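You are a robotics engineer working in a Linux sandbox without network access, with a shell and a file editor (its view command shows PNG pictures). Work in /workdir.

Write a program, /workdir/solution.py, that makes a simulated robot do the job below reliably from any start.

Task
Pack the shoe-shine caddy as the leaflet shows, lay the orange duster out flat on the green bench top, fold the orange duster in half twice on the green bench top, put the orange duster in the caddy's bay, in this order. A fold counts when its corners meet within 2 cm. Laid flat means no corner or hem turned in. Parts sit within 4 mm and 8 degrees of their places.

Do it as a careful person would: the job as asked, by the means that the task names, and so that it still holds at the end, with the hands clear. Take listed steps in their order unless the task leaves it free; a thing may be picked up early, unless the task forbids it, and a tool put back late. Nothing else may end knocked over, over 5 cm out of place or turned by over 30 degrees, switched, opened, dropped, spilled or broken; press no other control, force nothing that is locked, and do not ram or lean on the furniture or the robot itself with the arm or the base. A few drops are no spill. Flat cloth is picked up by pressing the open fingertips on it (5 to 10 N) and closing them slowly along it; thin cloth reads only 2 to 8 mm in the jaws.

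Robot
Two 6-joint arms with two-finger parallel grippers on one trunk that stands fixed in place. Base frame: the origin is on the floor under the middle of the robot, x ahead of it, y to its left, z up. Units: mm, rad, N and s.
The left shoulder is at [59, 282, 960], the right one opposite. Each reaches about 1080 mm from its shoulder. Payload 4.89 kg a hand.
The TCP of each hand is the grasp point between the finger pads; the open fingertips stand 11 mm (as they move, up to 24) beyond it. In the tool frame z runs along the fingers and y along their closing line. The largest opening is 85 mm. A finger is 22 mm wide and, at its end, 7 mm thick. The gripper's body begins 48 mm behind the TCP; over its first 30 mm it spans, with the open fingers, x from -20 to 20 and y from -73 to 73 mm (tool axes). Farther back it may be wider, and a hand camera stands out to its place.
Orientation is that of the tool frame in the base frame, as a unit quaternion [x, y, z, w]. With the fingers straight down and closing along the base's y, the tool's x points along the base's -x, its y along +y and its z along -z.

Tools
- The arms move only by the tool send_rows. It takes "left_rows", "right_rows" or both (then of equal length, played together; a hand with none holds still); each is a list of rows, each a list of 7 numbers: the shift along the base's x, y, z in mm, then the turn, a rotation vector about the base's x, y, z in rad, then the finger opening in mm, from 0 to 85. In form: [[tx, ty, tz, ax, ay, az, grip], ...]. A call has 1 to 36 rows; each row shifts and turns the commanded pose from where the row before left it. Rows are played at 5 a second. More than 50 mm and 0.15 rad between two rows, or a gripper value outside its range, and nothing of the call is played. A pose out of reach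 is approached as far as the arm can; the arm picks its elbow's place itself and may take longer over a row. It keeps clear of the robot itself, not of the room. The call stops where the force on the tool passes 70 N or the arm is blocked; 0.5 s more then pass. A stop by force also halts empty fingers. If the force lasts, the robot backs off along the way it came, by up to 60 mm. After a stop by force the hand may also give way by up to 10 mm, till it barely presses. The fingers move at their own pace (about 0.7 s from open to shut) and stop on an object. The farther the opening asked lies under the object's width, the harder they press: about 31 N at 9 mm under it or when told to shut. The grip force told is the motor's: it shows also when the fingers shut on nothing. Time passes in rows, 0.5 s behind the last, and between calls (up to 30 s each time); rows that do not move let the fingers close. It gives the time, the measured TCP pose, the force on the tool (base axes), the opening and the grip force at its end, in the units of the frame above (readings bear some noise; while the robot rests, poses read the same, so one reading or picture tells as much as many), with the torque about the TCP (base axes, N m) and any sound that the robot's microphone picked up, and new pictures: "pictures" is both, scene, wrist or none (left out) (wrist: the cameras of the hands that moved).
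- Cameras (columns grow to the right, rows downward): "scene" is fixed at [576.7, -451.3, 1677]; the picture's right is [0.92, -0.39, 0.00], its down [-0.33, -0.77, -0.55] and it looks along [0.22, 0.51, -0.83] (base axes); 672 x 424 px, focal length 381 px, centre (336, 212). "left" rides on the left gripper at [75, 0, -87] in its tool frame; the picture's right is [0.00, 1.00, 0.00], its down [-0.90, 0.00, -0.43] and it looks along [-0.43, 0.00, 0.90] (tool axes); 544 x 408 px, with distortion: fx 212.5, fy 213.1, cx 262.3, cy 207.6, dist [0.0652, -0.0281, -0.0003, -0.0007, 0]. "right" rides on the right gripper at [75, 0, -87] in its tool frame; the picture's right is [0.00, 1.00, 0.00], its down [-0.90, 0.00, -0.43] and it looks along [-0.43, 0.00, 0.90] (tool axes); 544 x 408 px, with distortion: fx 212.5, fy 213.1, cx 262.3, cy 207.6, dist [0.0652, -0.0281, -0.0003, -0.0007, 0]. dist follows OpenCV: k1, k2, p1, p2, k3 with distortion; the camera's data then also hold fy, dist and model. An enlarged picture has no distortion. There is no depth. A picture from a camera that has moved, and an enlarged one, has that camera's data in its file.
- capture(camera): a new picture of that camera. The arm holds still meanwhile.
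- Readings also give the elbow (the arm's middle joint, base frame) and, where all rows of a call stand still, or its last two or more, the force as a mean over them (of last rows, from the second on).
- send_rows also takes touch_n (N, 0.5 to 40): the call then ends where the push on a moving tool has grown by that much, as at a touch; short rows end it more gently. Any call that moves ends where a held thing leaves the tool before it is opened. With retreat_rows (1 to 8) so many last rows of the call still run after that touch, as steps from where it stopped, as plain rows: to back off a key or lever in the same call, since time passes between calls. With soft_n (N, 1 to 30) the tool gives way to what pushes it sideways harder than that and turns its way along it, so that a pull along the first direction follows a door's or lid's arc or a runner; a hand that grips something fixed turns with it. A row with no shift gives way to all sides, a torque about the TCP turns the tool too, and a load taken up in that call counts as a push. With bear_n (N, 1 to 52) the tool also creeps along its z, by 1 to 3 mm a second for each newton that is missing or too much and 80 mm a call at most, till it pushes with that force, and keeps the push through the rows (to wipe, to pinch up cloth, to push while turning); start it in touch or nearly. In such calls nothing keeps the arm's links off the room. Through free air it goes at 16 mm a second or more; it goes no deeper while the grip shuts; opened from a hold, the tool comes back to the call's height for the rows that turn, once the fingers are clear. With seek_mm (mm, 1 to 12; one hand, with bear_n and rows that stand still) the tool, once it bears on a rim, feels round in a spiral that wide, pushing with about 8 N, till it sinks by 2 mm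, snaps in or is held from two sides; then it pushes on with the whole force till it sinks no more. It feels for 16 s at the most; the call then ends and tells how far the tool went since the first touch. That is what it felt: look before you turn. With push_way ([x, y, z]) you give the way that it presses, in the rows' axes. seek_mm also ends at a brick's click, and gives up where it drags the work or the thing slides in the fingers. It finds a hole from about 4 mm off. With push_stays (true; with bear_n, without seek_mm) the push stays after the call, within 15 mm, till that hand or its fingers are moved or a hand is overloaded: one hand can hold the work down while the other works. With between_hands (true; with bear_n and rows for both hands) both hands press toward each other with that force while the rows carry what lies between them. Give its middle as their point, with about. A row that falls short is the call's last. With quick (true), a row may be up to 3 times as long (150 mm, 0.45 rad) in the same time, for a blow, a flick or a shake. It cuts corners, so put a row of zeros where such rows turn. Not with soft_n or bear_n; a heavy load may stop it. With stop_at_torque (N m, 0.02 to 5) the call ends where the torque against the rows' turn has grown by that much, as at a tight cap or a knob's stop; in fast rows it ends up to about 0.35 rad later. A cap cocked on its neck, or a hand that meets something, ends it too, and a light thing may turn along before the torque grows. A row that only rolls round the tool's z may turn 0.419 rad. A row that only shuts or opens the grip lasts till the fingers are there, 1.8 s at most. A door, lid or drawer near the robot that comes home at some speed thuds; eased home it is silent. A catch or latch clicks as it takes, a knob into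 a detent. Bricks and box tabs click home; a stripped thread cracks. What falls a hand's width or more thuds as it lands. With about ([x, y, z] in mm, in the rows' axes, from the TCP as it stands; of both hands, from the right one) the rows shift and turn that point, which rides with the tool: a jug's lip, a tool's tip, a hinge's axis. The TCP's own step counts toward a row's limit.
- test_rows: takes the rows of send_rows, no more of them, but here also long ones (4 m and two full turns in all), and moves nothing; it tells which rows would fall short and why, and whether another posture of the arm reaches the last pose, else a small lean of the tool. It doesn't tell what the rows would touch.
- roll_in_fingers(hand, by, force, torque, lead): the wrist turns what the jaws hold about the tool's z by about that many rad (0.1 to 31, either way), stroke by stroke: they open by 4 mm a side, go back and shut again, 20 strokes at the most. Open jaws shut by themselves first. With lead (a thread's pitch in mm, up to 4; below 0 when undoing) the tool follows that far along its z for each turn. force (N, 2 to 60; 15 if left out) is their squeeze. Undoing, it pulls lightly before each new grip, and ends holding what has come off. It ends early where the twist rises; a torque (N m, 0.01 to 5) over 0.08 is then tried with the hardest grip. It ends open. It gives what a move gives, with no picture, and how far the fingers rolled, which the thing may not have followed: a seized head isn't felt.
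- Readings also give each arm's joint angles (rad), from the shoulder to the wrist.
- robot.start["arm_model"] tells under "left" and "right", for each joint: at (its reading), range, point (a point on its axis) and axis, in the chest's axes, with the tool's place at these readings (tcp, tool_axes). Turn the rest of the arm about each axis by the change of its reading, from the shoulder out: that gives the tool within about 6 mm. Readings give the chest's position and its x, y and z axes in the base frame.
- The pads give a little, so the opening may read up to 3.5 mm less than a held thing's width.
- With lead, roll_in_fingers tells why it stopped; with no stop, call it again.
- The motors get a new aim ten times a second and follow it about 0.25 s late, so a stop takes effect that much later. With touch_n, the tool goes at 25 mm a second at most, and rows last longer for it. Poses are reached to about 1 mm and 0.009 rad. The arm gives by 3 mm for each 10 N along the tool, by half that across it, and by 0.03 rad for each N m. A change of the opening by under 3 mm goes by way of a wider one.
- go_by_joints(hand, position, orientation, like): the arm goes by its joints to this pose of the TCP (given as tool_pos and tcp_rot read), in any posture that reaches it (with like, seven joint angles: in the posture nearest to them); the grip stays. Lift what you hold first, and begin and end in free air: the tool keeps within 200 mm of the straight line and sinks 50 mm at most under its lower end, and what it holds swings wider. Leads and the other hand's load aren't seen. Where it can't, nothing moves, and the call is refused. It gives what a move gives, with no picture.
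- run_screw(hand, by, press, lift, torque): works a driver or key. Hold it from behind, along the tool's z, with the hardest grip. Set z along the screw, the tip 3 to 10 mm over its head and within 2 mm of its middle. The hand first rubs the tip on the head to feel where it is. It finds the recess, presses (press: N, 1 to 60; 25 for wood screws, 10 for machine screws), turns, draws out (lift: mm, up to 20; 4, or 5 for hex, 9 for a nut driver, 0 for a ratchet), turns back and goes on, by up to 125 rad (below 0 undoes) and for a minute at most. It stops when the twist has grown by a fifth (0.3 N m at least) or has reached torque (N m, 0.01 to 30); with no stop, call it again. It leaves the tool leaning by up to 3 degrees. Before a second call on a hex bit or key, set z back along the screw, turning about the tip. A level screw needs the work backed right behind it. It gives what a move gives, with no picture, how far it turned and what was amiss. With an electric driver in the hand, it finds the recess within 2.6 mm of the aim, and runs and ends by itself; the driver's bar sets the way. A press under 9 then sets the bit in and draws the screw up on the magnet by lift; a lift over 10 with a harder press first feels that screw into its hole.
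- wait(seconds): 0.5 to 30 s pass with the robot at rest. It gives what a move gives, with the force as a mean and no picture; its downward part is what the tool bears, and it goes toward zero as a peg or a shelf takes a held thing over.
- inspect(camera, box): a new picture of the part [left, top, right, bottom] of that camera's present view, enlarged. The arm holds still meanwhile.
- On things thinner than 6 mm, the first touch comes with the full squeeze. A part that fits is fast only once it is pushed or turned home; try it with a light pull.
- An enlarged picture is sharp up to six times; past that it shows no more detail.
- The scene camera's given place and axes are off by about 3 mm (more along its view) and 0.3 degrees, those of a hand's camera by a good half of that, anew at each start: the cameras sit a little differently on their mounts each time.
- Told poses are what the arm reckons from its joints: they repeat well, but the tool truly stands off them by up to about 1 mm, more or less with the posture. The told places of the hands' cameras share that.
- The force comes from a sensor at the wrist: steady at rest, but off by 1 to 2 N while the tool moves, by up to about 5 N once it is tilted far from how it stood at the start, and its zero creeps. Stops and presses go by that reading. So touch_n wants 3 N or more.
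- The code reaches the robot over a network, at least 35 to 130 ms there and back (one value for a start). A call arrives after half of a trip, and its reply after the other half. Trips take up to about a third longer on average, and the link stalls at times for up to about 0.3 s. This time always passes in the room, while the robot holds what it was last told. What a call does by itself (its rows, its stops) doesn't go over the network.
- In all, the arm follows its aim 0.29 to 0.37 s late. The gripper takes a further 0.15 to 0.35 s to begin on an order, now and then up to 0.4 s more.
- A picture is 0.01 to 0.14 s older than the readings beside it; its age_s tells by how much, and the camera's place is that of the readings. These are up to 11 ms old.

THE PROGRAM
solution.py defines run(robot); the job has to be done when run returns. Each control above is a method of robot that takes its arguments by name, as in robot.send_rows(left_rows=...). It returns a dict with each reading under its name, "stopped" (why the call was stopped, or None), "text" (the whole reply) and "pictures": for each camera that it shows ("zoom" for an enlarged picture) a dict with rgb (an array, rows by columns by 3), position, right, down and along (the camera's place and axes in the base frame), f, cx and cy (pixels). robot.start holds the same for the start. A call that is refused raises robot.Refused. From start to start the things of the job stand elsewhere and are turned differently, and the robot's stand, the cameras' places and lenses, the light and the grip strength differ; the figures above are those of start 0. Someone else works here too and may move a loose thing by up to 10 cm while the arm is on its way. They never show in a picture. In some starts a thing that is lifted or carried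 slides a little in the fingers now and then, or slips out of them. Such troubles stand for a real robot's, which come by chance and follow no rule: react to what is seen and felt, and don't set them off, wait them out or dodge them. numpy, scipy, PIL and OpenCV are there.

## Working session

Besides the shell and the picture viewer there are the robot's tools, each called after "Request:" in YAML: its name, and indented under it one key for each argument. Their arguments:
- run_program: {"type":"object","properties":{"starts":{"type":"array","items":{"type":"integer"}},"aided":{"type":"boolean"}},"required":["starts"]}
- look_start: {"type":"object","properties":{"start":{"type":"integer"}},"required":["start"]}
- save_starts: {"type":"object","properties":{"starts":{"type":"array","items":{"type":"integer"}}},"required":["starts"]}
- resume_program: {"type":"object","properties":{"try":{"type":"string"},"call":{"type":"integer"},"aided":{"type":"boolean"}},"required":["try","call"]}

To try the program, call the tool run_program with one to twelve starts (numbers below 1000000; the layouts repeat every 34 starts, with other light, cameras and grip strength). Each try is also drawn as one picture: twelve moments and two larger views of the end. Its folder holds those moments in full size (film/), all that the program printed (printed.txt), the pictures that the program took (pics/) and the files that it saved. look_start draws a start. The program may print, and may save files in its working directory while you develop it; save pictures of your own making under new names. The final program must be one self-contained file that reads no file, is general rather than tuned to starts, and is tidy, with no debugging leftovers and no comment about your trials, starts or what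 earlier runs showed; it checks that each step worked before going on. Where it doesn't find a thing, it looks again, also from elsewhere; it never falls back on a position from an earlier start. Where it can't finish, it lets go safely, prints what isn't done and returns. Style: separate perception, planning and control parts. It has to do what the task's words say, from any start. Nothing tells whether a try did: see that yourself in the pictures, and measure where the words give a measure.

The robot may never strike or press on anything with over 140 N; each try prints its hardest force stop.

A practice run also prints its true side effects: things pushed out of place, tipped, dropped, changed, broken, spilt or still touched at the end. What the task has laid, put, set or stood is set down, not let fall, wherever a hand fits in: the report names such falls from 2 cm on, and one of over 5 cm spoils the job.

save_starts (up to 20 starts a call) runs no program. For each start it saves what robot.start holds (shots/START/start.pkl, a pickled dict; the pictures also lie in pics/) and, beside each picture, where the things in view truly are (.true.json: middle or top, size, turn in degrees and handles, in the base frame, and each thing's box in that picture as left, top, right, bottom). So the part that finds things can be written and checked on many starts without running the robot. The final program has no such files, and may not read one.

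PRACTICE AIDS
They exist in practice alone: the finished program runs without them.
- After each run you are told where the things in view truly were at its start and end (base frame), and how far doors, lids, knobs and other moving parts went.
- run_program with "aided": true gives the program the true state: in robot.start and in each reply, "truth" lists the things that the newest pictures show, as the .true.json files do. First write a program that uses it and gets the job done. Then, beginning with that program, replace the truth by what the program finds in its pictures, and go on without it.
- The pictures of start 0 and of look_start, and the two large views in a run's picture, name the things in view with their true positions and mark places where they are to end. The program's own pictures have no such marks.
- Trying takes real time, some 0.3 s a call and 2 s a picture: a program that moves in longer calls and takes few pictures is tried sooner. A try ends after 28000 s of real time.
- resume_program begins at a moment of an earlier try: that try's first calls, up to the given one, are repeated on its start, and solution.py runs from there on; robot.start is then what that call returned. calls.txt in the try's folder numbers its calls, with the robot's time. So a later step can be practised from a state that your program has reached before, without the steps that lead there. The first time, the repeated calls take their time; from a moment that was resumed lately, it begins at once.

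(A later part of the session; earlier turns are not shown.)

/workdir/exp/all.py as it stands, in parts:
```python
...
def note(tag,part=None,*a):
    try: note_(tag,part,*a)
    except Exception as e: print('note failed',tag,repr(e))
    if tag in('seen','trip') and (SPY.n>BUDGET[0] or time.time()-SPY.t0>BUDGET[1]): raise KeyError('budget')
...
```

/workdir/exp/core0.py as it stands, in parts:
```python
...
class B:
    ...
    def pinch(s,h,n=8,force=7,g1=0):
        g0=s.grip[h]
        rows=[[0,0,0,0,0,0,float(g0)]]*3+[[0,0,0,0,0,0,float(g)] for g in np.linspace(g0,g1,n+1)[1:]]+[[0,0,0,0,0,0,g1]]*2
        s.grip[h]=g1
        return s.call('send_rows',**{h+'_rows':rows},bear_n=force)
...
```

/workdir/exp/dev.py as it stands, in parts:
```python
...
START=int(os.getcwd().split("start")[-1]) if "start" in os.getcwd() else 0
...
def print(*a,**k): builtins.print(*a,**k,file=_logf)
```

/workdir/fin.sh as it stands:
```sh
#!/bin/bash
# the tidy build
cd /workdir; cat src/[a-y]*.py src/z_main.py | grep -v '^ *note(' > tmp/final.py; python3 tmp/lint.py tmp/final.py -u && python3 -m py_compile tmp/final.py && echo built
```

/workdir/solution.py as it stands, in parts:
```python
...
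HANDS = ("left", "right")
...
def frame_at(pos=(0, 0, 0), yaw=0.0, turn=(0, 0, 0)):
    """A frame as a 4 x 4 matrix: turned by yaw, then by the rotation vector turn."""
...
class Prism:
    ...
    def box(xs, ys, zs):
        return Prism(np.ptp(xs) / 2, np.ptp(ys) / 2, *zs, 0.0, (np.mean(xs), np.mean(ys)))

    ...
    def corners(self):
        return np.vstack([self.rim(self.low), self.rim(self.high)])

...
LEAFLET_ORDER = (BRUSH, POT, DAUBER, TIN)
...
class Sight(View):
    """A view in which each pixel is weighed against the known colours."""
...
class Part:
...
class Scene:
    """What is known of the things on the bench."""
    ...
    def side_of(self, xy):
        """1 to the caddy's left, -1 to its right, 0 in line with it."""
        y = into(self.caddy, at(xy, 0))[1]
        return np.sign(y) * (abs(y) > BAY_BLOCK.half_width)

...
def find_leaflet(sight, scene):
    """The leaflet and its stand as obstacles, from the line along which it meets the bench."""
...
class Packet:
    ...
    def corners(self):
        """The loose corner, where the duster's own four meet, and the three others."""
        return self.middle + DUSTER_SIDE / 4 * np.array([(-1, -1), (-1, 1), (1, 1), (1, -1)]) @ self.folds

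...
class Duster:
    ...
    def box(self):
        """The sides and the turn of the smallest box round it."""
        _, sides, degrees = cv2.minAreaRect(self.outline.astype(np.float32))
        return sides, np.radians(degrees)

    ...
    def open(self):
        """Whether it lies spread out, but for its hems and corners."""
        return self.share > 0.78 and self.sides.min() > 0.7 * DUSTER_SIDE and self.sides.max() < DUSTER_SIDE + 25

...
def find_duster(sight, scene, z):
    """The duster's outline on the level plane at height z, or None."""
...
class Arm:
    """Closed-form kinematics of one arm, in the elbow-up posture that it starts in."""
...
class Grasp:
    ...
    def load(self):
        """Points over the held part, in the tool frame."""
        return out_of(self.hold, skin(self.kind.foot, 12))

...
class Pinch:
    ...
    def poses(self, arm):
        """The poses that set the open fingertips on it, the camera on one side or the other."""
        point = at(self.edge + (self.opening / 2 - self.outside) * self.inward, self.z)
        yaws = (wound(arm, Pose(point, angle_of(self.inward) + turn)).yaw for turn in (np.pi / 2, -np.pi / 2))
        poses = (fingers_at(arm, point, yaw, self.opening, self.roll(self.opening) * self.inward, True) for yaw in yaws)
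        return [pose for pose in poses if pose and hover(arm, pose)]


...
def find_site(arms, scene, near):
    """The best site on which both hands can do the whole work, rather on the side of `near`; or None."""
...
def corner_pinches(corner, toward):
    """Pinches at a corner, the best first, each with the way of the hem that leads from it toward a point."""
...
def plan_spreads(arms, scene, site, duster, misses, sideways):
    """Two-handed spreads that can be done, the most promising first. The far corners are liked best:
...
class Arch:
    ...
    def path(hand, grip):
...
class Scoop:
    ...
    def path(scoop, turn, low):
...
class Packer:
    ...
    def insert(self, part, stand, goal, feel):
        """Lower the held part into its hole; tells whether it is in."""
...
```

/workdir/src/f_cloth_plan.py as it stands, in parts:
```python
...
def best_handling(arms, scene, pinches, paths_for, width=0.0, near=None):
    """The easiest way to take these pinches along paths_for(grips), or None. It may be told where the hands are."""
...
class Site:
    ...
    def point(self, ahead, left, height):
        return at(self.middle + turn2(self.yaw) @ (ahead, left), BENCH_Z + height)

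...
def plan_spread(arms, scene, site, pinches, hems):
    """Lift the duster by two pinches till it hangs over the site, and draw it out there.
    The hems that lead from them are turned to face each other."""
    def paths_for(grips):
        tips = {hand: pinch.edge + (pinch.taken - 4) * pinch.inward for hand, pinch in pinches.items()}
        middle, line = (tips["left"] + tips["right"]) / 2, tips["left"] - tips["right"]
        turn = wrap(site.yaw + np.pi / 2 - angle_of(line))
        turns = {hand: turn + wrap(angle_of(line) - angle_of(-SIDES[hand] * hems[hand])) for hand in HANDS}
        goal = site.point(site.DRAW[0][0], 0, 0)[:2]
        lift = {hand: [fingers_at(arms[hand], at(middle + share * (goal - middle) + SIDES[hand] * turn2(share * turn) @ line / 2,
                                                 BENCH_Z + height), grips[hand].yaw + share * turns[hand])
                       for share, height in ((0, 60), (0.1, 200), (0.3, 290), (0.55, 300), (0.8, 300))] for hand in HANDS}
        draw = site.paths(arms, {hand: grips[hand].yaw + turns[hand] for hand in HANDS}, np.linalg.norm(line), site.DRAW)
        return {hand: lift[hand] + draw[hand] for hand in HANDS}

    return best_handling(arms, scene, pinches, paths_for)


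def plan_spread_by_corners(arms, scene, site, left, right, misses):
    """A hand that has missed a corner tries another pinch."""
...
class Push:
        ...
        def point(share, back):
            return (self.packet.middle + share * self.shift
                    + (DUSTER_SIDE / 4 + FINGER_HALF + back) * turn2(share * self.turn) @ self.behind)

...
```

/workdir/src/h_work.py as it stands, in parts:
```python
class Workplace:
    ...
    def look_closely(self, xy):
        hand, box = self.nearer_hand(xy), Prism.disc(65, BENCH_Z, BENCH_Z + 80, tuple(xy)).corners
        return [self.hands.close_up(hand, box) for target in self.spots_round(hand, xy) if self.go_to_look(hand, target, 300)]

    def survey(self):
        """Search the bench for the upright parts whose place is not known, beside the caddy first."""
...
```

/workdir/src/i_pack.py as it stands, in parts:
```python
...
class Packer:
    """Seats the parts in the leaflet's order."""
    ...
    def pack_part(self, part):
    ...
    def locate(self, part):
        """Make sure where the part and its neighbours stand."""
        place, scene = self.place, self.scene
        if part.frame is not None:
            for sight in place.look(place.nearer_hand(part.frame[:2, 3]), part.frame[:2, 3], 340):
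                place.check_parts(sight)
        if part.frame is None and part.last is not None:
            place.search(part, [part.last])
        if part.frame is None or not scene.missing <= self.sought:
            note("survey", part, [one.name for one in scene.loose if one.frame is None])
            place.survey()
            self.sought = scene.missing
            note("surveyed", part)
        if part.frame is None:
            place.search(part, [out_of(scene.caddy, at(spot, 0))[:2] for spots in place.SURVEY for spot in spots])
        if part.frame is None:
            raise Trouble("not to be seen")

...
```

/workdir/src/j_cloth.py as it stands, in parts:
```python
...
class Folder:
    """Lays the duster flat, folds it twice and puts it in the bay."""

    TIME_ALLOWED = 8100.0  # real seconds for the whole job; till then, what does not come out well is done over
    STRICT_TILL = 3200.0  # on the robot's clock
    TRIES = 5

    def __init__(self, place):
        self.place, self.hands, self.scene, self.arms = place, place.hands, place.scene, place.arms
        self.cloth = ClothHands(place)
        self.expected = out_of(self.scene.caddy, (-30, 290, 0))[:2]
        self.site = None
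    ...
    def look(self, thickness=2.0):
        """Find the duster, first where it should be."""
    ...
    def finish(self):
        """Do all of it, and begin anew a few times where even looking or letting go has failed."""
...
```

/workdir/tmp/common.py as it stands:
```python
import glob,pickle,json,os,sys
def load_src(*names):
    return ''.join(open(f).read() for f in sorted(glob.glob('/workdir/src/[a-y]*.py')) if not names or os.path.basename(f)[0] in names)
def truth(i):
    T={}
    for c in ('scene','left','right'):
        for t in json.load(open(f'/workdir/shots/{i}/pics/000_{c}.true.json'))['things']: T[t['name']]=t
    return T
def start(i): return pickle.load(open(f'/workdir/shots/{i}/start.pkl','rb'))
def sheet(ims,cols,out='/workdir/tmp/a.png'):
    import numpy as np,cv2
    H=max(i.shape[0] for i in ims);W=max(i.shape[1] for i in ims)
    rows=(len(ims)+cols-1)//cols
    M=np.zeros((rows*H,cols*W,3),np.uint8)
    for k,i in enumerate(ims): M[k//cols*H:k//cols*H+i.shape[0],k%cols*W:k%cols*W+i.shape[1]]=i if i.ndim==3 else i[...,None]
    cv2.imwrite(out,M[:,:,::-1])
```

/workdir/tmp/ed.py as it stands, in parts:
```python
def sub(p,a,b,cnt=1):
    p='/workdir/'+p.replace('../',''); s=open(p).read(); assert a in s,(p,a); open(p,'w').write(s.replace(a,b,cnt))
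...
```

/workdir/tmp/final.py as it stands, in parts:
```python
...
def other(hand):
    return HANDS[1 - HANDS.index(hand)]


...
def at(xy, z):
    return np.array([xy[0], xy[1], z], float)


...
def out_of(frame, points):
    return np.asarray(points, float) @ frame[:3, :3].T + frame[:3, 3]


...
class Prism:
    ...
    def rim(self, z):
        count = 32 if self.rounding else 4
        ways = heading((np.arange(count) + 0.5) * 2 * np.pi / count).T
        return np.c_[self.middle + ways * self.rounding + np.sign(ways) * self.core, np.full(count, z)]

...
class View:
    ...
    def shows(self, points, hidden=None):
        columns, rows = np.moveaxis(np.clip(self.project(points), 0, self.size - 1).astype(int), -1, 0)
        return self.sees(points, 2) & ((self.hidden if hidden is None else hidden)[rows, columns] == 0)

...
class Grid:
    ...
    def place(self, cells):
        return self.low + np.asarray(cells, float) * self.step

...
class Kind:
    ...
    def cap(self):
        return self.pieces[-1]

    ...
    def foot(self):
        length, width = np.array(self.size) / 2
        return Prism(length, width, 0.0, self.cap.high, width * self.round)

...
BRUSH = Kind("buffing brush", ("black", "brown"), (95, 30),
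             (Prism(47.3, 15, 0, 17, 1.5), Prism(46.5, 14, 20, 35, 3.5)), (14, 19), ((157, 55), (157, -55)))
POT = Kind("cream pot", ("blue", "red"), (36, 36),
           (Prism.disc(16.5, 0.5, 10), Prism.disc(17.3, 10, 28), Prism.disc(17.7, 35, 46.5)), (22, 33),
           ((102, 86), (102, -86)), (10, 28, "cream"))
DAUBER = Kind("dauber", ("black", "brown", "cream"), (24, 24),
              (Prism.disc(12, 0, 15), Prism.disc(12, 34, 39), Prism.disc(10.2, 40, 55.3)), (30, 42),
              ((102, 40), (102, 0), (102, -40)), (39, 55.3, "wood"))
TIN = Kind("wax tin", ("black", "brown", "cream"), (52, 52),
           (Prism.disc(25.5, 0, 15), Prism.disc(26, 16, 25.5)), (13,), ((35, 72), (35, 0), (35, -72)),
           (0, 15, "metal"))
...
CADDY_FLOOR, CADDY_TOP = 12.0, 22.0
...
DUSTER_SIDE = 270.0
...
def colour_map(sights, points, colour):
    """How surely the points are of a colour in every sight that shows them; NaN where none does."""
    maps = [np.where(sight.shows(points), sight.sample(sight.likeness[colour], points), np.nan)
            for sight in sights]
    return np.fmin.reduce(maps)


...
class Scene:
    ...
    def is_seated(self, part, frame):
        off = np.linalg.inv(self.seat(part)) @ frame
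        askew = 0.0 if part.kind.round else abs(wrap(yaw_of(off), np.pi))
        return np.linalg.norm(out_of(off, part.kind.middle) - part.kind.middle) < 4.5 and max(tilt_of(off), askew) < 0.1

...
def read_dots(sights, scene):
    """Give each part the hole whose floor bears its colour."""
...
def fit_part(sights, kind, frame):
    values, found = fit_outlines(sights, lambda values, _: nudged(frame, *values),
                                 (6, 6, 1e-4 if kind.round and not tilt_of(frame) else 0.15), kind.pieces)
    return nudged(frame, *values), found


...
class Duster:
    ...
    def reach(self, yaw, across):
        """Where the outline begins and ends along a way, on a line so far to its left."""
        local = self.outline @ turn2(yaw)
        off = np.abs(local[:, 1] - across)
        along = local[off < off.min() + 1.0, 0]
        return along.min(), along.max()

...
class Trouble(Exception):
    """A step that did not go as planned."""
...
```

View /workdir/runs/114_start20/film.png

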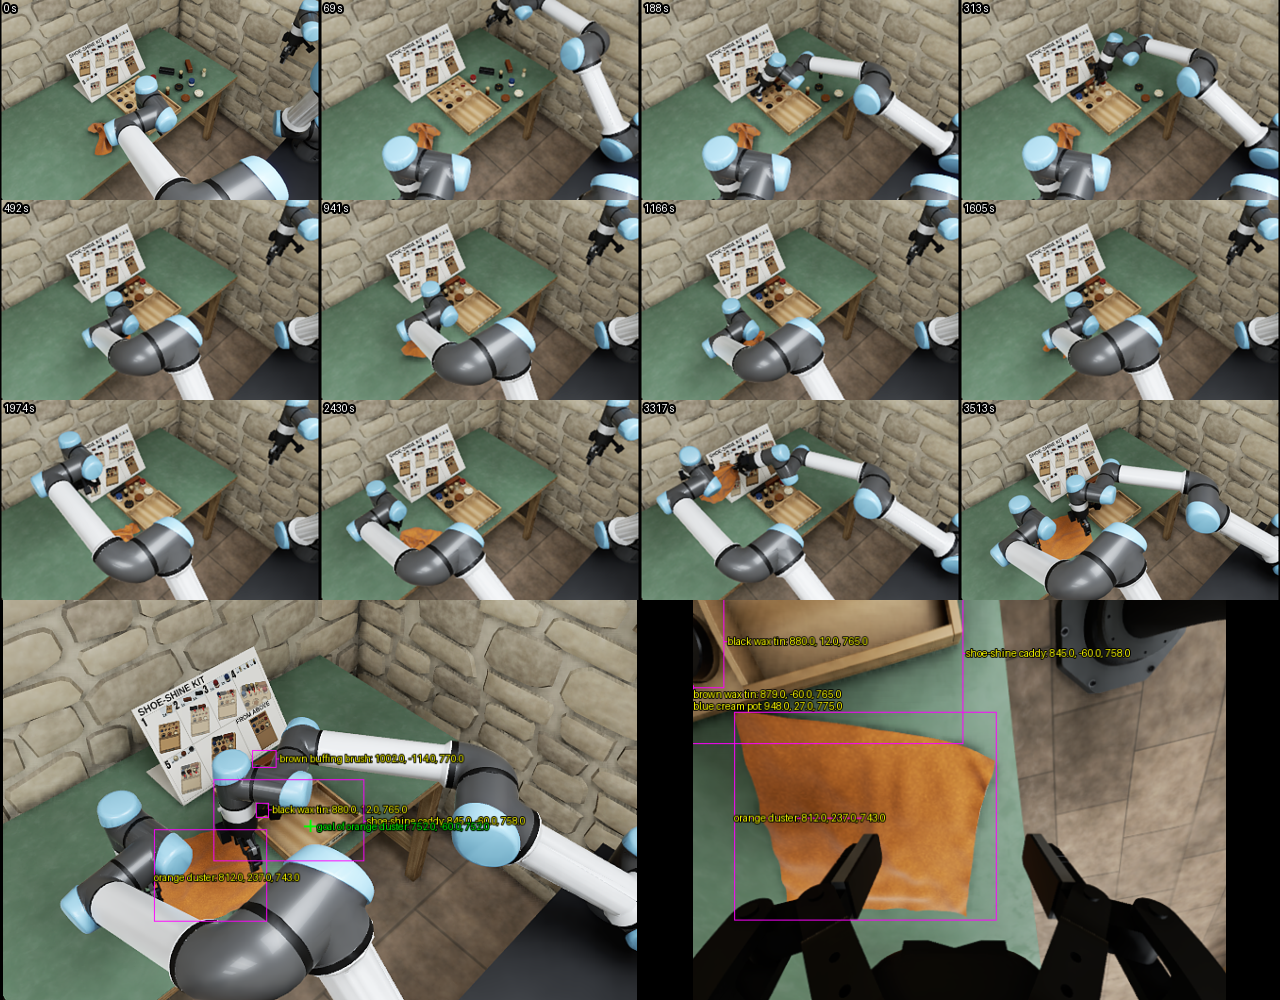

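```bash
cd /workdir/tmp; cat > z1.py <<'E'
import sys,json,glob,time,os; sys.path.insert(0,'/workdir')
from common import start,sheet
from solution import *
np.set_printoptions(precision=0,suppress=True,linewidth=200)
def pic(r,name):
    b=f'/workdir/runs/114_start{r}/pics/{name}'; j=json.load(open(b+'.json')); j['rgb']=cv2.imread(b+'.png')[...,::-1].copy(); return j
def sight(r,name): return Sight(pic(r,name),np.eye(4))
if __name__=='__main__':
  s=start(0); arms={h:Arm(s,h) for h in HANDS}
  sc=Scene([Part(k,c,None,h,packed=True) for k in LEAFLET_ORDER for c,h in zip(k.colours,k.holes)],frame_at((845,-60,740),0.0),np.array([621.,-645]))
  names=sorted((os.path.basename(f)[:-4] for f in glob.glob('/workdir/runs/114_start20/pics/*.png')),key=lambda n:int(n.split('_')[0]))
  sc.leaflet=min(filter(None,(find_leaflet(sight(20,n),sc) for n in names if 'right' in n and not n.startswith('000'))),key=lambda p:p[0][1].half_width,default=[])
  t0=time.time(); site=find_site(arms,sc,np.array([824.,224])); print('site',site.middle,site.yaw,time.time()-t0,flush=True)
  for n in [n for n in names if int(n.split('_')[0])>250][int(sys.argv[1])::8][:9]:
    d=find_duster(sight(20,n),sc,742)
    if d is None: print(n,None); continue
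    sp=next(plan_spreads(arms,sc,site,d,dict.fromkeys(HANDS,0),False),None)
    print(n,f'{d.share:.2f}',d.middle,np.array(d.box[0]),'compact',d.compact,'side',sc.side_of(d.middle),'spread',bool(sp),[(c.tip.astype(int).tolist(),''.join(h[0] for h in HANDS if any(p.poses(arms[h]) for p,_ in corner_pinches(c,d.middle)))) for c in d.corners[:4]],flush=True)
E
(timeout 50 python3 z1.py 0 > z1a.txt 2>&1 & timeout 50 python3 z1.py 4 > z1b.txt 2>&1; wait); cat z1a.txt z1b.txt; python3 -c "
from z1 import *
sheet([cv2.resize(pic(28,n)['rgb'],(400,300)) for n in ('080_zoom','081_zoom','087_zoom','093_zoom','095_zoom','097_zoom')],3)"
```

```text
site [819. 265.] -0.25 1.1966166496276855
264_zoom 0.18 [750. 211.] [113. 163.] compact False side 1.0 spread False [([819, 188], 'lr'), ([707, 297], 'lr'), ([742, 291], 'l'), ([769, 260], 'l')]
393_zoom 0.29 [739. 259.] [215. 130.] compact False side 1.0 spread False [([719, 363], 'lr'), ([815, 309], 'l'), ([669, 162], 'lr'), ([705, 341], 'lr')]
507_zoom 0.21 [758. 191.] [180. 114.] compact False side 1.0 spread False [([823, 268], 'lr'), ([704, 114], 'lr'), ([752, 106], 'lr'), ([800, 159], 'lr')]
617_zoom 0.19 [756. 203.] [148. 123.] compact True side 1.0 spread False [([685, 235], 'lr'), ([700, 136], 'lr'), ([804, 158], 'lr'), ([826, 232], 'l')]
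731_zoom 0.22 [765. 282.] [157. 159.] compact True side 1.0 spread False [([686, 208], 'lr'), ([708, 313], 'lr'), ([825, 360], 'l'), ([704, 304], 'lr')]
838_zoom 0.26 [766. 204.] [219. 137.] compact False side 1.0 spread False [([738, 107], 'lr'), ([864, 297], 'l'), ([664, 228], 'lr'), ([867, 243], 'l')]
955_zoom 0.25 [795. 211.] [230. 121.] compact False side 1.0 spread False [([716, 119], 'lr'), ([887, 297], 'l'), ([701, 163], 'lr'), ([704, 165], 'lr')]
1074_zoom 0.42 [818. 259.] [239. 186.] compact False side 1.0 spread True [([921, 307], 'l'), ([719, 146], 'lr'), ([723, 319], 'lr'), ([778, 374], 'l')]
1219_zoom 0.33 [715. 318.] [120. 299.] compact False side 1.0 spread True [([776, 266], 'lr'), ([751, 432], 'l'), ([707, 170], 'lr'), ([679, 462], 'l')]
site [819. 265.] -0.25 1.207658290863037
320_zoom 0.32 [766. 256.] [233. 160.] compact False side 1.0 spread True [([812, 377], 'l'), ([676, 276], 'lr'), ([707, 291], 'lr'), ([678, 228], 'lr')]
449_zoom 0.29 [768. 274.] [234. 132.] compact False side 1.0 spread False [([781, 186], 'lr'), ([864, 285], 'l'), ([821, 370], 'l'), ([799, 225], 'lr')]
563_zoom 0.31 [787. 214.] [176. 193.] compact False side 1.0 spread False [([694, 142], 'lr'), ([882, 219], 'lr'), ([873, 227], 'l'), ([856, 255], 'l')]
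673_zoom 0.29 [764. 220.] [244. 122.] compact False side 1.0 spread False [([682, 140], 'lr'), ([769, 341], 'l'), ([710, 100], 'lr'), ([739, 306], 'lr')]
785_zoom 0.24 [787. 194.] [187. 149.] compact False side 1.0 spread False [([693, 253], 'lr'), ([882, 190], 'lr'), ([796, 269], 'l'), ([793, 242], 'lr')]
895_zoom 0.29 [799. 210.] [211. 134.] compact False side 1.0 spread False [([698, 171], 'lr'), ([897, 180], 'lr'), ([769, 118], 'lr'), ([830, 299], 'l')]
1015_zoom 0.18 [748. 191.] [169. 120.] compact False side 1.0 spread False [([827, 229], 'lr'), ([789, 263], 'lr'), ([701, 121], 'lr'), ([675, 139], 'lr')]
1130_zoom 0.22 [758. 222.] [143. 159.] compact True side 1.0 spread False [([726, 142], 'lr'), ([685, 201], 'lr'), ([829, 178], 'lr'), ([830, 213], 'l')]
1289_zoom 0.28 [733. 205.] [155. 203.] compact False side 1.0 spread False [([712, 85], 'lr'), ([730, 322], 'lr'), ([813, 197], 'lr'), ([684, 314], 'lr')]
Traceback (most recent call last):
  File "<string>", line 3, in <module>
    sheet([cv2.resize(pic(28,n)['rgb'],(400,300)) for n in ('080_zoom','081_zoom','087_zoom','093_zoom','095_zoom','097_zoom')],3)
                      ~~~^^^^^^
  File "/workdir/tmp/z1.py", line 6, in pic
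    b=f'/workdir/runs/114_start{r}/pics/{name}'; j=json.load(open(b+'.json')); j['rgb']=cv2.imread(b+'.png')[...,::-1].copy(); return j
                                                             ~~~~^^^^^^^^^^^
FileNotFoundError: [Errno 2] No such file or directory: '/workdir/runs/114_start28/pics/080_zoom.json'
```

View /workdir/tmp/a.png

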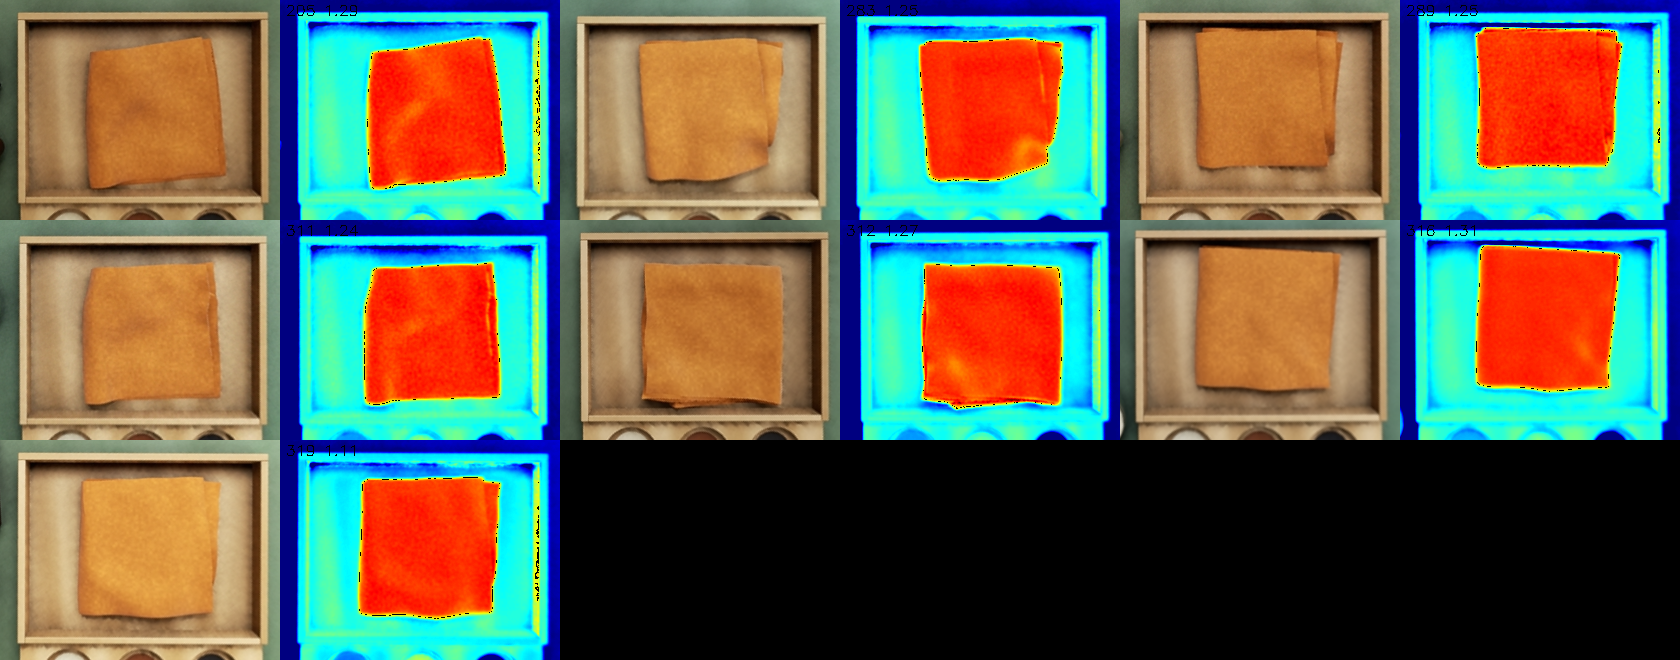

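```bash
cd /workdir; cp -r src tmp/src_114; cd tmp; python3 - <<'E'
from ed import *
sub('src/f_cloth_plan.py','''    The hems that lead from them are turned to face each other."""
    def paths_for(grips):
        tips = {hand: pinch.edge + (pinch.taken - 4) * pinch.inward for hand, pinch in pinches.items()}
        middle, line = (tips["left"] + tips["right"]) / 2, tips["left"] - tips["right"]
''','''    The hems that lead from them are turned to face each other.
    Hands that are close together may keep to the site's inner side, which both can reach."""
    tips = {hand: pinch.edge + (pinch.taken - 4) * pinch.inward for hand, pinch in pinches.items()}
    middle, line = (tips["left"] + tips["right"]) / 2, tips["left"] - tips["right"]

    def paths_for(site, grips):
''')
sub('src/f_cloth_plan.py','''    return best_handling(arms, scene, pinches, paths_for)


def plan_spread_by''','''    aside = -np.sign(site.middle[1]) * max(DUSTER_SIDE - np.linalg.norm(line), 0) / 2
    lanes = (site, replace(site, middle=site.point(0, aside, 0)[:2]))
    return next(filter(None, (best_handling(arms, scene, pinches, partial(paths_for, lane)) for lane in lanes)), None)


def plan_spread_by''')
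E
cd ..; ./fin.sh; cd tmp; sed -i 's/^from solution import \*/from final import */' z1.py; cat > z2.py <<'E'
from z1 import *
names=sorted((os.path.basename(f)[:-4] for f in glob.glob('/workdir/runs/114_start28/pics/*zoom.png')),key=lambda n:int(n.split('_')[0]))
names=[n for n in names if 28<int(n.split('_')[0])<330]
caddy=frame_at((695,-110,740),0.0); rows=[]
for n in names:
    s=sight(28,n); o=''
    for kind,col,hole in ((BRUSH,'brown',(157,-55)),(POT,'red',(102,-86)),(TIN,'brown',(34,0)),(DAUBER,'wood',(102,-40))):
        seat=caddy@frame_at(at(hole,CADDY_FLOOR),np.pi/2)
        if not s.shows(out_of(seat,kind.foot.corners)).all(): o+='      -    '; continue
        top=out_of(seat,kind.cap.rim(0)*np.array([0.15,0.4,0.7])[:,None,None]+2*kind.middle)
        o+=f'  {fit_part([s],kind,seat)[1]:.2f}/{np.nanmean(colour_map([s],top,col)):.2f}'
    if o.strip(' -'): print(n,int(s.focal[0]),o,flush=True)
E
(timeout 40 python3 z1.py 0 > z1a.txt 2>&1 ; timeout 30 python3 z1.py 4 > z1b.txt 2>&1) & timeout 45 python3 z2.py | head -40; wait; cut -c1-85 z1a.txt z1b.txt
```

```text
unused []
unused methods []
built
029_zoom 365   0.59/0.60  0.41/0.47  0.37/0.65  0.74/0.39
032_zoom 365       -          -      0.25/0.70      -    
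041_zoom 365   0.53/0.43  0.38/0.08      -      0.45/0.24
050_zoom 297       -          -          -      0.26/0.44
077_zoom 365   0.58/0.55  0.30/0.57  0.45/0.60  0.38/0.70
079_zoom 365       -      0.31/0.02      -          -    
099_zoom 297   0.56/0.87  0.27/0.06      -      0.31/0.62
100_zoom 396   0.59/0.74  0.32/0.08      -      0.29/0.17
108_zoom 365   0.71/0.84      -          -      0.54/0.33
110_zoom 365   0.70/0.79  0.64/0.70  1.00/0.71  0.60/0.43
112_zoom 365   0.66/0.77  0.29/0.22      -      0.46/0.76
124_zoom 772       -          -      0.42/0.68      -    
126_zoom 626       -          -      0.40/0.58      -    
128_zoom 592       -      0.32/0.11      -      0.29/0.50
130_zoom 774       -      0.34/0.10      -      0.36/0.57
133_zoom 624   0.65/0.79  0.35/0.06      -      0.39/0.71
135_zoom 365       -          -      0.30/0.70      -    
144_zoom 365   0.70/0.78  0.38/0.08      -      0.51/0.23
148_zoom 365       -      0.37/0.05  0.77/0.84  0.31/0.53
150_zoom 365   0.82/0.82  0.54/0.68  0.36/0.67  0.65/0.37
162_zoom 365       -          -      0.59/0.82      -    
188_zoom 365       -      0.41/0.04      -      0.43/0.66
214_zoom 365       -      0.26/0.08      -          -    
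227_zoom 365   0.60/0.79  0.67/0.68  0.46/0.71  0.30/0.51
229_zoom 365   0.68/0.79  0.36/0.03      -      0.35/0.69
233_zoom 524   0.62/0.78      -          -      0.28/0.56
236_zoom 781   0.67/0.76      -          -      0.35/0.58
238_zoom 551   0.84/0.83      -          -          -    
242_zoom 776   0.60/0.80      -          -      0.35/0.63
244_zoom 538   0.64/0.83      -          -          -    
249_zoom 786       -          -      0.32/0.71      -    
251_zoom 558       -          -      0.38/0.64      -    
253_zoom 365   0.69/0.78  0.48/0.17  0.36/0.63  0.33/0.62
255_zoom 365       -          -      0.31/0.71      -    
266_zoom 365       -          -      0.39/0.90      -    
270_zoom 365   0.71/0.79  0.53/0.38  0.81/0.77  0.31/0.71
291_zoom 365   0.60/0.86  0.30/0.12  1.00/0.84  0.35/0.28
294_zoom 365   0.64/0.79  0.58/0.68  1.00/0.73  0.26/0.44
296_zoom 365   0.80/0.80  1.00/0.75      -      0.27/0.36
298_zoom 613       -      0.36/0.11      -      0.34/0.56
site [819. 265.] -0.25 1.1659340858459473
264_zoom 0.18 [750. 211.] [113. 163.] compact False side 1.0 spread False [([819, 188
393_zoom 0.29 [739. 259.] [215. 130.] compact False side 1.0 spread True [([719, 363]
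507_zoom 0.21 [758. 191.] [180. 114.] compact False side 1.0 spread True [([823, 268]
617_zoom 0.19 [756. 203.] [148. 123.] compact True side 1.0 spread False [([685, 235]
731_zoom 0.22 [765. 282.] [157. 159.] compact True side 1.0 spread True [([686, 208],
838_zoom 0.26 [766. 204.] [219. 137.] compact False side 1.0 spread True [([738, 107]
955_zoom 0.25 [795. 211.] [230. 121.] compact False side 1.0 spread True [([716, 119]
1074_zoom 0.42 [818. 259.] [239. 186.] compact False side 1.0 spread True [([921, 307
1219_zoom 0.33 [715. 318.] [120. 299.] compact False side 1.0 spread True [([776, 266
site [819. 265.] -0.25 1.1527318954467773
320_zoom 0.32 [766. 256.] [233. 160.] compact False side 1.0 spread True [([812, 377]
449_zoom 0.29 [768. 274.] [234. 132.] compact False side 1.0 spread True [([781, 186]
563_zoom 0.31 [787. 214.] [176. 193.] compact False side 1.0 spread False [([694, 142
673_zoom 0.29 [764. 220.] [244. 122.] compact False side 1.0 spread True [([682, 140]
785_zoom 0.24 [787. 194.] [187. 149.] compact False side 1.0 spread False [([693, 253
895_zoom 0.29 [799. 210.] [211. 134.] compact False side 1.0 spread True [([698, 171]
1015_zoom 0.18 [748. 191.] [169. 120.] compact False side 1.0 spread False [([827, 22
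1130_zoom 0.22 [758. 222.] [143. 159.] compact True side 1.0 spread False [([726, 142
1289_zoom 0.28 [733. 205.] [155. 203.] compact False side 1.0 spread True [([712, 85]
Traceback (most recent call last):
  File "/workdir/tmp/z2.py", line 12, in <module>
    if o.strip(' -'): print(n,int(s.focal[0]),o,flush=True)
                      ~~~~~^^^^^^^^^^^^^^^^^^^^^^^^^^^^^^^^
BrokenPipeError: [Errno 32] Broken pipe
Exception ignored on flushing sys.stdout:
BrokenPipeError: [Errno 32] Broken pipe
```

```bash
cd /workdir/tmp; python3 - <<'E'
from ed import *
sub('src/i_pack.py','''        if part.frame is None:
            raise Trouble("not to be seen")
''','''        if part.frame is None and part.last is not None and np.linalg.norm(part.last - scene.seat(part)[:2, 3]) < 45:
            part.frame = self.find_in_hole(part)
        if part.frame is None:
            raise Trouble("not to be seen")

    def find_in_hole(self, part):
        """The frame of a part that has slid into its own hole, where its colour hardly stands out; or None."""
        seat = self.scene.seat(part)
        frame, found = fit_part(self.place.look_closely(seat[:2, 3]), part.kind, seat)
        note("hole", part, found)
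        return frame if found > 0.55 else None
''')
sub('src/j_cloth.py',"TIME_ALLOWED = 8100.0 ","TIME_ALLOWED = 25000.0 ")
E
cd ..; ./fin.sh; cat > exp/last.py <<'E'
BUDGET=[1500,330]
def job(place):
    P=Packer(place); sc=place.scene
    read_dots(place.look("right", out_of(sc.caddy, (100, 0, 0)), 330), sc)
    if START%34==20:
        place.survey(); Folder(place).finish(); return
    brushes=[p for p in sc.loose if p.kind is BRUSH]
    for p in brushes: print('EMPTY',P.find_in_hole(p) is not None)
    p=brushes[START%2]; P.pack_part(p); fr=P.find_in_hole(p); print('FULL',fr is not None and sc.is_seated(p,fr))
E
./mk.sh exp/all.py exp/last.py
```

```text
unused []
unused methods []
built
DUPLICATE {'job'}
built
```

Request:
run_program:
  starts: [20,54,28,65]
  aided: true

```text
start 20: the program ran to its end; ended at 228 s after 96 calls; force stops 0; side effects: none; picture: runs/115_start20/film.png
truly, at the start (base frame, mm): black wax tin middle [790.0, -293.0, 753.0], turned 105.0 degrees; brown wax tin middle [703.0, -258.0, 753.0], turned 180.0 degrees; cream wax tin middle [676.0, -342.0, 753.0], turned 177.0 degrees; black dauber middle [853.0, -373.0, 768.0], turned -126.0 degrees; brown dauber middle [808.0, -217.0, 768.0], turned 47.0 degrees; cream dauber middle [767.0, -490.0, 768.0], turned 17.0 degrees; blue cream pot middle [762.0, -372.0, 763.0], turned -80.0 degrees; red cream pot middle [941.0, -223.0, 763.0], turned 51.0 degrees; black buffing brush middle [942.0, -339.0, 758.0], turned 35.0 degrees; brown buffing brush middle [880.0, -474.0, 758.0], turned 146.0 degrees; orange duster middle [824.0, 224.0, 759.0], its own corners [[911.0, 233.0, 762.0], [881.0, 176.0, 741.0], [837.0, 209.0, 780.0], [758.0, 327.0, 748.0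]], 27% lying open; green bench top top [980.0, 50.0, 740.0], turned -90.0 degrees; caddy's bay top [752.0, -60.0, 752.0], turned -90.0 degrees
truly, at the end (base frame, mm): black wax tin middle [790.0, -293.0, 753.0], turned 105.0 degrees; brown wax tin middle [703.0, -258.0, 753.0], turned 180.0 degrees; cream wax tin middle [676.0, -342.0, 753.0], turned 177.0 degrees; black dauber middle [853.0, -373.0, 768.0], turned -126.0 degrees; brown dauber middle [808.0, -217.0, 768.0], turned 47.0 degrees; cream dauber middle [767.0, -490.0, 768.0], turned 17.0 degrees; blue cream pot middle [762.0, -372.0, 763.0], turned -80.0 degrees; red cream pot middle [941.0, -223.0, 763.0], turned 51.0 degrees; black buffing brush middle [942.0, -339.0, 758.0], turned 35.0 degrees; brown buffing brush middle [880.0, -474.0, 758.0], turned 146.0 degrees; orange duster middle [691.0, 303.0, 753.0], its own corners [[659.0, 348.0, 769.0], [710.0, 448.0, 745.0], [716.0, 261.0, 741.0], [602.0, 171.0, 745.0]], 30% lying open; green bench top top [980.0, 50.0, 740.0], turned -90.0 degrees; caddy's bay top [752.0, -60.0, 752.0], turned -90.0 degrees

start 54: the program ran to its end; ended at 239 s after 105 calls; force stops 0; side effects: none; picture: runs/115_start54/film.png
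truly, at the start (base frame, mm): black wax tin middle [790.0, -293.0, 753.0], turned 105.0 degrees; brown wax tin middle [703.0, -258.0, 753.0], turned 180.0 degrees; cream wax tin middle [676.0, -341.0, 753.0], turned 177.0 degrees; black dauber middle [853.0, -373.0, 768.0], turned -126.0 degrees; brown dauber middle [808.0, -216.0, 768.0], turned 47.0 degrees; cream dauber middle [767.0, -489.0, 768.0], turned 17.0 degrees; blue cream pot middle [763.0, -372.0, 763.0], turned -80.0 degrees; red cream pot middle [941.0, -223.0, 763.0], turned 51.0 degrees; black buffing brush middle [943.0, -338.0, 758.0], turned 35.0 degrees; brown buffing brush middle [880.0, -473.0, 758.0], turned 146.0 degrees; orange duster middle [824.0, 224.0, 759.0], its own corners [[911.0, 234.0, 762.0], [881.0, 176.0, 741.0], [837.0, 209.0, 780.0], [758.0, 328.0, 748.0]], 27% lying open; green bench top top [980.0, 50.0, 740.0], turned -90.0 degrees; caddy's bay top [752.0, -60.0, 752.0], turned -90.0 degrees
truly, at the end (base frame, mm): black wax tin middle [790.0, -293.0, 753.0], turned 105.0 degrees; brown wax tin middle [703.0, -258.0, 753.0], turned 180.0 degrees; cream wax tin middle [676.0, -341.0, 753.0], turned 177.0 degrees; black dauber middle [853.0, -373.0, 768.0], turned -126.0 degrees; brown dauber middle [808.0, -216.0, 768.0], turned 47.0 degrees; cream dauber middle [767.0, -489.0, 768.0], turned 17.0 degrees; blue cream pot middle [763.0, -372.0, 763.0], turned -80.0 degrees; red cream pot middle [941.0, -223.0, 763.0], turned 51.0 degrees; black buffing brush middle [943.0, -338.0, 758.0], turned 35.0 degrees; brown buffing brush middle [880.0, -473.0, 758.0], turned 146.0 degrees; orange duster middle [765.0, 270.0, 743.0], its own corners [[718.0, 432.0, 741.0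], [940.0, 345.0, 742.0], [832.0, 91.0, 744.0], [627.0, 180.0, 741.0]], 90% lying open; green bench top top [980.0, 50.0, 740.0], turned -90.0 degrees; caddy's bay top [752.0, -60.0, 752.0], turned -90.0 degrees

start 28: the program ran to its end; ended at 106 s after 64 calls; force stops 0; side effects: none; picture: runs/115_start28/film.png
truly, at the start (base frame, mm): black wax tin middle [603.0, -589.0, 753.0], turned 129.0 degrees; brown wax tin middle [545.0, -295.0, 753.0], turned -90.0 degrees; cream wax tin middle [843.0, -505.0, 753.0], turned 123.0 degrees; black dauber middle [536.0, -361.0, 768.0], turned -4.0 degrees; brown dauber middle [611.0, -364.0, 768.0], turned -119.0 degrees; cream dauber middle [555.0, -478.0, 768.0], turned -68.0 degrees; blue cream pot middle [614.0, -272.0, 763.0], turned 5.0 degrees; red cream pot middle [636.0, -458.0, 763.0], turned 133.0 degrees; black buffing brush middle [717.0, -286.0, 758.0], turned 23.0 degrees; brown buffing brush middle [866.0, -385.0, 758.0], turned 103.0 degrees; orange duster middle [693.0, 169.0, 757.0], its own corners [[787.0, 183.0, 744.0], [742.0, 118.0, 741.0], [656.0, 52.0, 742.0], [605.0, 263.0, 747.0]], 34% lying open; green bench top top [830.0, 0.0, 740.0], turned -90.0 degrees; caddy's bay top [602.0, -110.0, 752.0], turned -90.0 degrees; shoe-shine caddy middle [695.0, -110.0, 758.0], turned -90.0 degrees
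truly, at the end (base frame, mm): black wax tin middle [603.0, -589.0, 753.0], turned 129.0 degrees; brown wax tin middle [545.0, -295.0, 753.0], turned -90.0 degrees; cream wax tin middle [843.0, -505.0, 753.0], turned 123.0 degrees; black dauber middle [536.0, -361.0, 768.0], turned -4.0 degrees; brown dauber middle [611.0, -364.0, 768.0], turned -119.0 degrees; cream dauber middle [555.0, -478.0, 768.0], turned -68.0 degrees; blue cream pot middle [614.0, -272.0, 763.0], turned 5.0 degrees; red cream pot middle [636.0, -458.0, 763.0], turned 133.0 degrees; black buffing brush middle [852.0, -54.0, 770.0], turned 90.0 degrees; brown buffing brush middle [866.0, -385.0, 758.0], turned 103.0 degrees; orange duster middle [693.0, 169.0, 757.0], its own corners [[787.0, 183.0, 744.0], [742.0, 118.0, 741.0], [656.0, 52.0, 742.0], [605.0, 263.0, 747.0]], 34% lying open; green bench top top [830.0, 0.0, 740.0], turned -90.0 degrees; caddy's bay top [602.0, -110.0, 752.0], turned -90.0 degrees; leaflet middle [1035.0, -102.0, 873.0], turned -92.0 degrees; shoe-shine caddy middle [695.0, -110.0, 758.0], turned -90.0 degrees

start 65: the program ran to its end; ended at 127 s after 86 calls; force stops 0; side effects: none; picture: runs/115_start65/film.png
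truly, at the start (base frame, mm): black wax tin middle [538.0, -131.0, 753.0], turned -152.0 degrees; brown wax tin middle [399.0, -139.0, 753.0], turned 179.0 degrees; cream wax tin middle [623.0, -261.0, 753.0], turned -106.0 degrees; black dauber middle [464.0, -189.0, 768.0], turned -34.0 degrees; brown dauber middle [725.0, -356.0, 768.0], turned -125.0 degrees; cream dauber middle [635.0, -148.0, 768.0], turned 40.0 degrees; blue cream pot middle [794.0, -183.0, 763.0], turned 42.0 degrees; red cream pot middle [378.0, -397.0, 763.0], turned -72.0 degrees; black buffing brush middle [707.0, -154.0, 758.0], turned 57.0 degrees; brown buffing brush middle [534.0, -371.0, 758.0], turned 60.0 degrees; orange duster middle [478.0, 319.0, 756.0], its own corners [[568.0, 347.0, 750.0], [535.0, 283.0, 741.0], [483.0, 213.0, 748.0], [386.0, 412.0, 744.0]], 35% lying open; green bench top top [680.0, 150.0, 740.0], turned -90.0 degrees; caddy's bay top [452.0, 40.0, 752.0], turned -90.0 degrees; shoe-shine caddy middle [545.0, 40.0, 758.0], turned -90.0 degrees; leaflet middle [881.0, 99.0, 873.0], turned -89.0 degrees
truly, at the end (base frame, mm): black wax tin middle [538.0, -131.0, 753.0], turned -152.0 degrees; brown wax tin middle [399.0, -139.0, 753.0], turned 179.0 degrees; cream wax tin middle [623.0, -261.0, 753.0], turned -106.0 degrees; black dauber middle [464.0, -189.0, 768.0], turned -34.0 degrees; brown dauber middle [725.0, -356.0, 768.0], turned -125.0 degrees; cream dauber middle [635.0, -148.0, 768.0], turned 40.0 degrees; blue cream pot middle [794.0, -183.0, 763.0], turned 42.0 degrees; red cream pot middle [378.0, -397.0, 763.0], turned -72.0 degrees; black buffing brush middle [707.0, -154.0, 758.0], turned 57.0 degrees; brown buffing brush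 middle [702.0, -14.0, 770.0], turned 90.0 degrees; orange duster middle [478.0, 319.0, 756.0], its own corners [[568.0, 347.0, 750.0], [535.0, 283.0, 741.0], [483.0, 213.0, 748.0], [386.0, 412.0, 744.0]], 35% lying open; green bench top top [680.0, 150.0, 740.0], turned -90.0 degrees; caddy's bay top [452.0, 40.0, 752.0], turned -90.0 degrees; leaflet middle [881.0, 99.0, 873.0], turned -89.0 degrees; shoe-shine caddy middle [545.0, 40.0, 758.0], turned -90.0 degrees
```

```bash
cd /workdir; cp tmp/final.py solution.py; for s in 28 65; do grep "hole\|EMPTY\|FULL\|GAVE\|Trace" runs/115_start$s/dev.txt; done; for s in 20 54; do echo == $s; grep -v "call " runs/115_start$s/dev.txt | cut -c1-120; done
```

```text
[29 49 r37] hole black buffing brush 0.40029542097488924
EMPTY False
[35 55 r42] hole brown buffing brush 0.43585780525502316
EMPTY False
[64 106 r100] hole black buffing brush 0.5115606936416185
FULL False
[29 46 r36] hole black buffing brush 0.40136986301369865
EMPTY False
[35 52 r41] hole brown buffing brush 0.46244477172312226
EMPTY False
[86 127 r121] hole brown buffing brush 0.6097946287519748
FULL True
== 20
bench [980.  50.] err [-1.  1.] caddy err [-0.4  0.3] leaflet 2
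[36 78 r77] seen  0.26/0.27 3:0.7 -:0.3 -:0.1 -:0.1 
[42 92 r98] pinched  l:3 w2.9 g26
[43 93 r102] weighed  [ 0.1  0.3 -0.9]
[49 107 r128] seen  0.30/0.29 -:0.3 -:0.3 -:0.1 -:0.1 
[56 127 r161] pinched  l:0 r:3 w2.9 g38 w2.0 g32
[74 171 r258] seen  0.35/0.35 1:0.7 -:0.7 -:0.1 0:0.1 
[81 190 r281] pinched  l:1 r:- w2.9 g38 w2.9 g39
[96 228 r355] seen  0.29/0.3 1:0.2 -:0.1 0:0.1 -:0.1 
GAVE UP KeyError('budget')
real 355.26156735420227
== 54
bench [980.  50.] err [-1.  1.] caddy err [-0.3  1.6] leaflet 2
[36 72 r64] seen  0.26/0.27 3:0.5 -:0.3 -:0.1 -:0.1 
[42 87 r86] pinched  l:3 w2.8 g36
[43 89 r90] weighed  [-0.5 -0.2  0.4]
[49 102 r119] seen  0.26/0.25 2:0.6 -:0.4 -:0.2 -:0.1 
[56 124 r148] pinched  l:2 r:- w2.5 g31 w2.0 g38
[71 165 r222] seen  0.89/0.88 in 32 true [-62, 3, -68, 2] z [7, 0, 0, 11] 
[79 188 r249] pinched  l:- r:- w5.2 g43 w4.5 g34
[105 239 r352] seen  0.92/0.9 in 39 true [-32, 6, -46, -2] z [0, 1, 3, 0] 
GAVE UP KeyError('budget')
real 351.74787497520447
```

```bash
cd /workdir && grep -n "found > 0" src/i_pack.py solution.py; python3 -c "import solution; print('ok')"; grep -c "note(" solution.py; grep -n -A32 "def find_in_hole" solution.py
```

```text
src/i_pack.py:63:        return frame if found > 0.55 else None
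src/i_pack.py:163:        return stand.pose.moved(stand.pose.rot @ (grasp.hold - hold)[:3, 3] * (found > 0.5))
src/i_pack.py:211:        part.packed = found > 0.4 and self.scene.is_seated(part, frame)
solution.py:2591:            if len(sights) > 1 and found > 0.6:
solution.py:2601:                if found > 0.65:
solution.py:2610:            if found > 0.6:
solution.py:2714:        return frame if found > 0.55 else None
solution.py:2809:        return stand.pose.moved(stand.pose.rot @ (grasp.hold - hold)[:3, 3] * (found > 0.5))
solution.py:2856:        part.packed = found > 0.4 and self.scene.is_seated(part, frame)
ok
0
2710:    def find_in_hole(self, part):
2711-        """The frame of a part that has slid into its own hole, where its colour hardly stands out; or None."""
2712-        seat = self.scene.seat(part)
2713-        frame, found = fit_part(self.place.look_closely(seat[:2, 3]), part.kind, seat)
2714-        return frame if found > 0.55 else None
2715-
2716-    def make_trip(self, part):
2717-        self.locate(part)
2718-        part.packed = self.scene.is_seated(part, part.frame)
2719-        if part.packed:
2720-            return
2721-        planner = TransferPlanner(self.place.arms, self.scene, part)
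2722-        trip = planner.plan()
2723-        if trip is None:
2724-            part.lose(part.frame[:2, 3])
2725-            raise Trouble("no way to move it")
2726-        before = part.frame
2727-        origin = self.take(part, trip.pick)
2728-        try:
2729-            self.carry(part, trip.put)
2730-            if not trip.seats:
2731-                self.set_down(part, trip.put)
2732-                part.frame, part.relayed = settled(part.kind, trip.motion @ before), not tilt_of(before)
2733-            elif not self.seat(part, trip.put):
2734-                self.put_back(part, [*itertools.islice(planner.havens(origin.grasp), 6), origin])
2735-        except Trouble as trouble:
2736-            if self.holds(origin.grasp):
2737-                self.put_back(part, [origin])
2738-                self.place.refind_caddy(origin.grasp.hand)
2739-            raise
2740-
2741-    def put_back(self, part, stands):
2742-        """Set the held part down at the first stand that it can be carried to. It may have slid in the jaws."""
```

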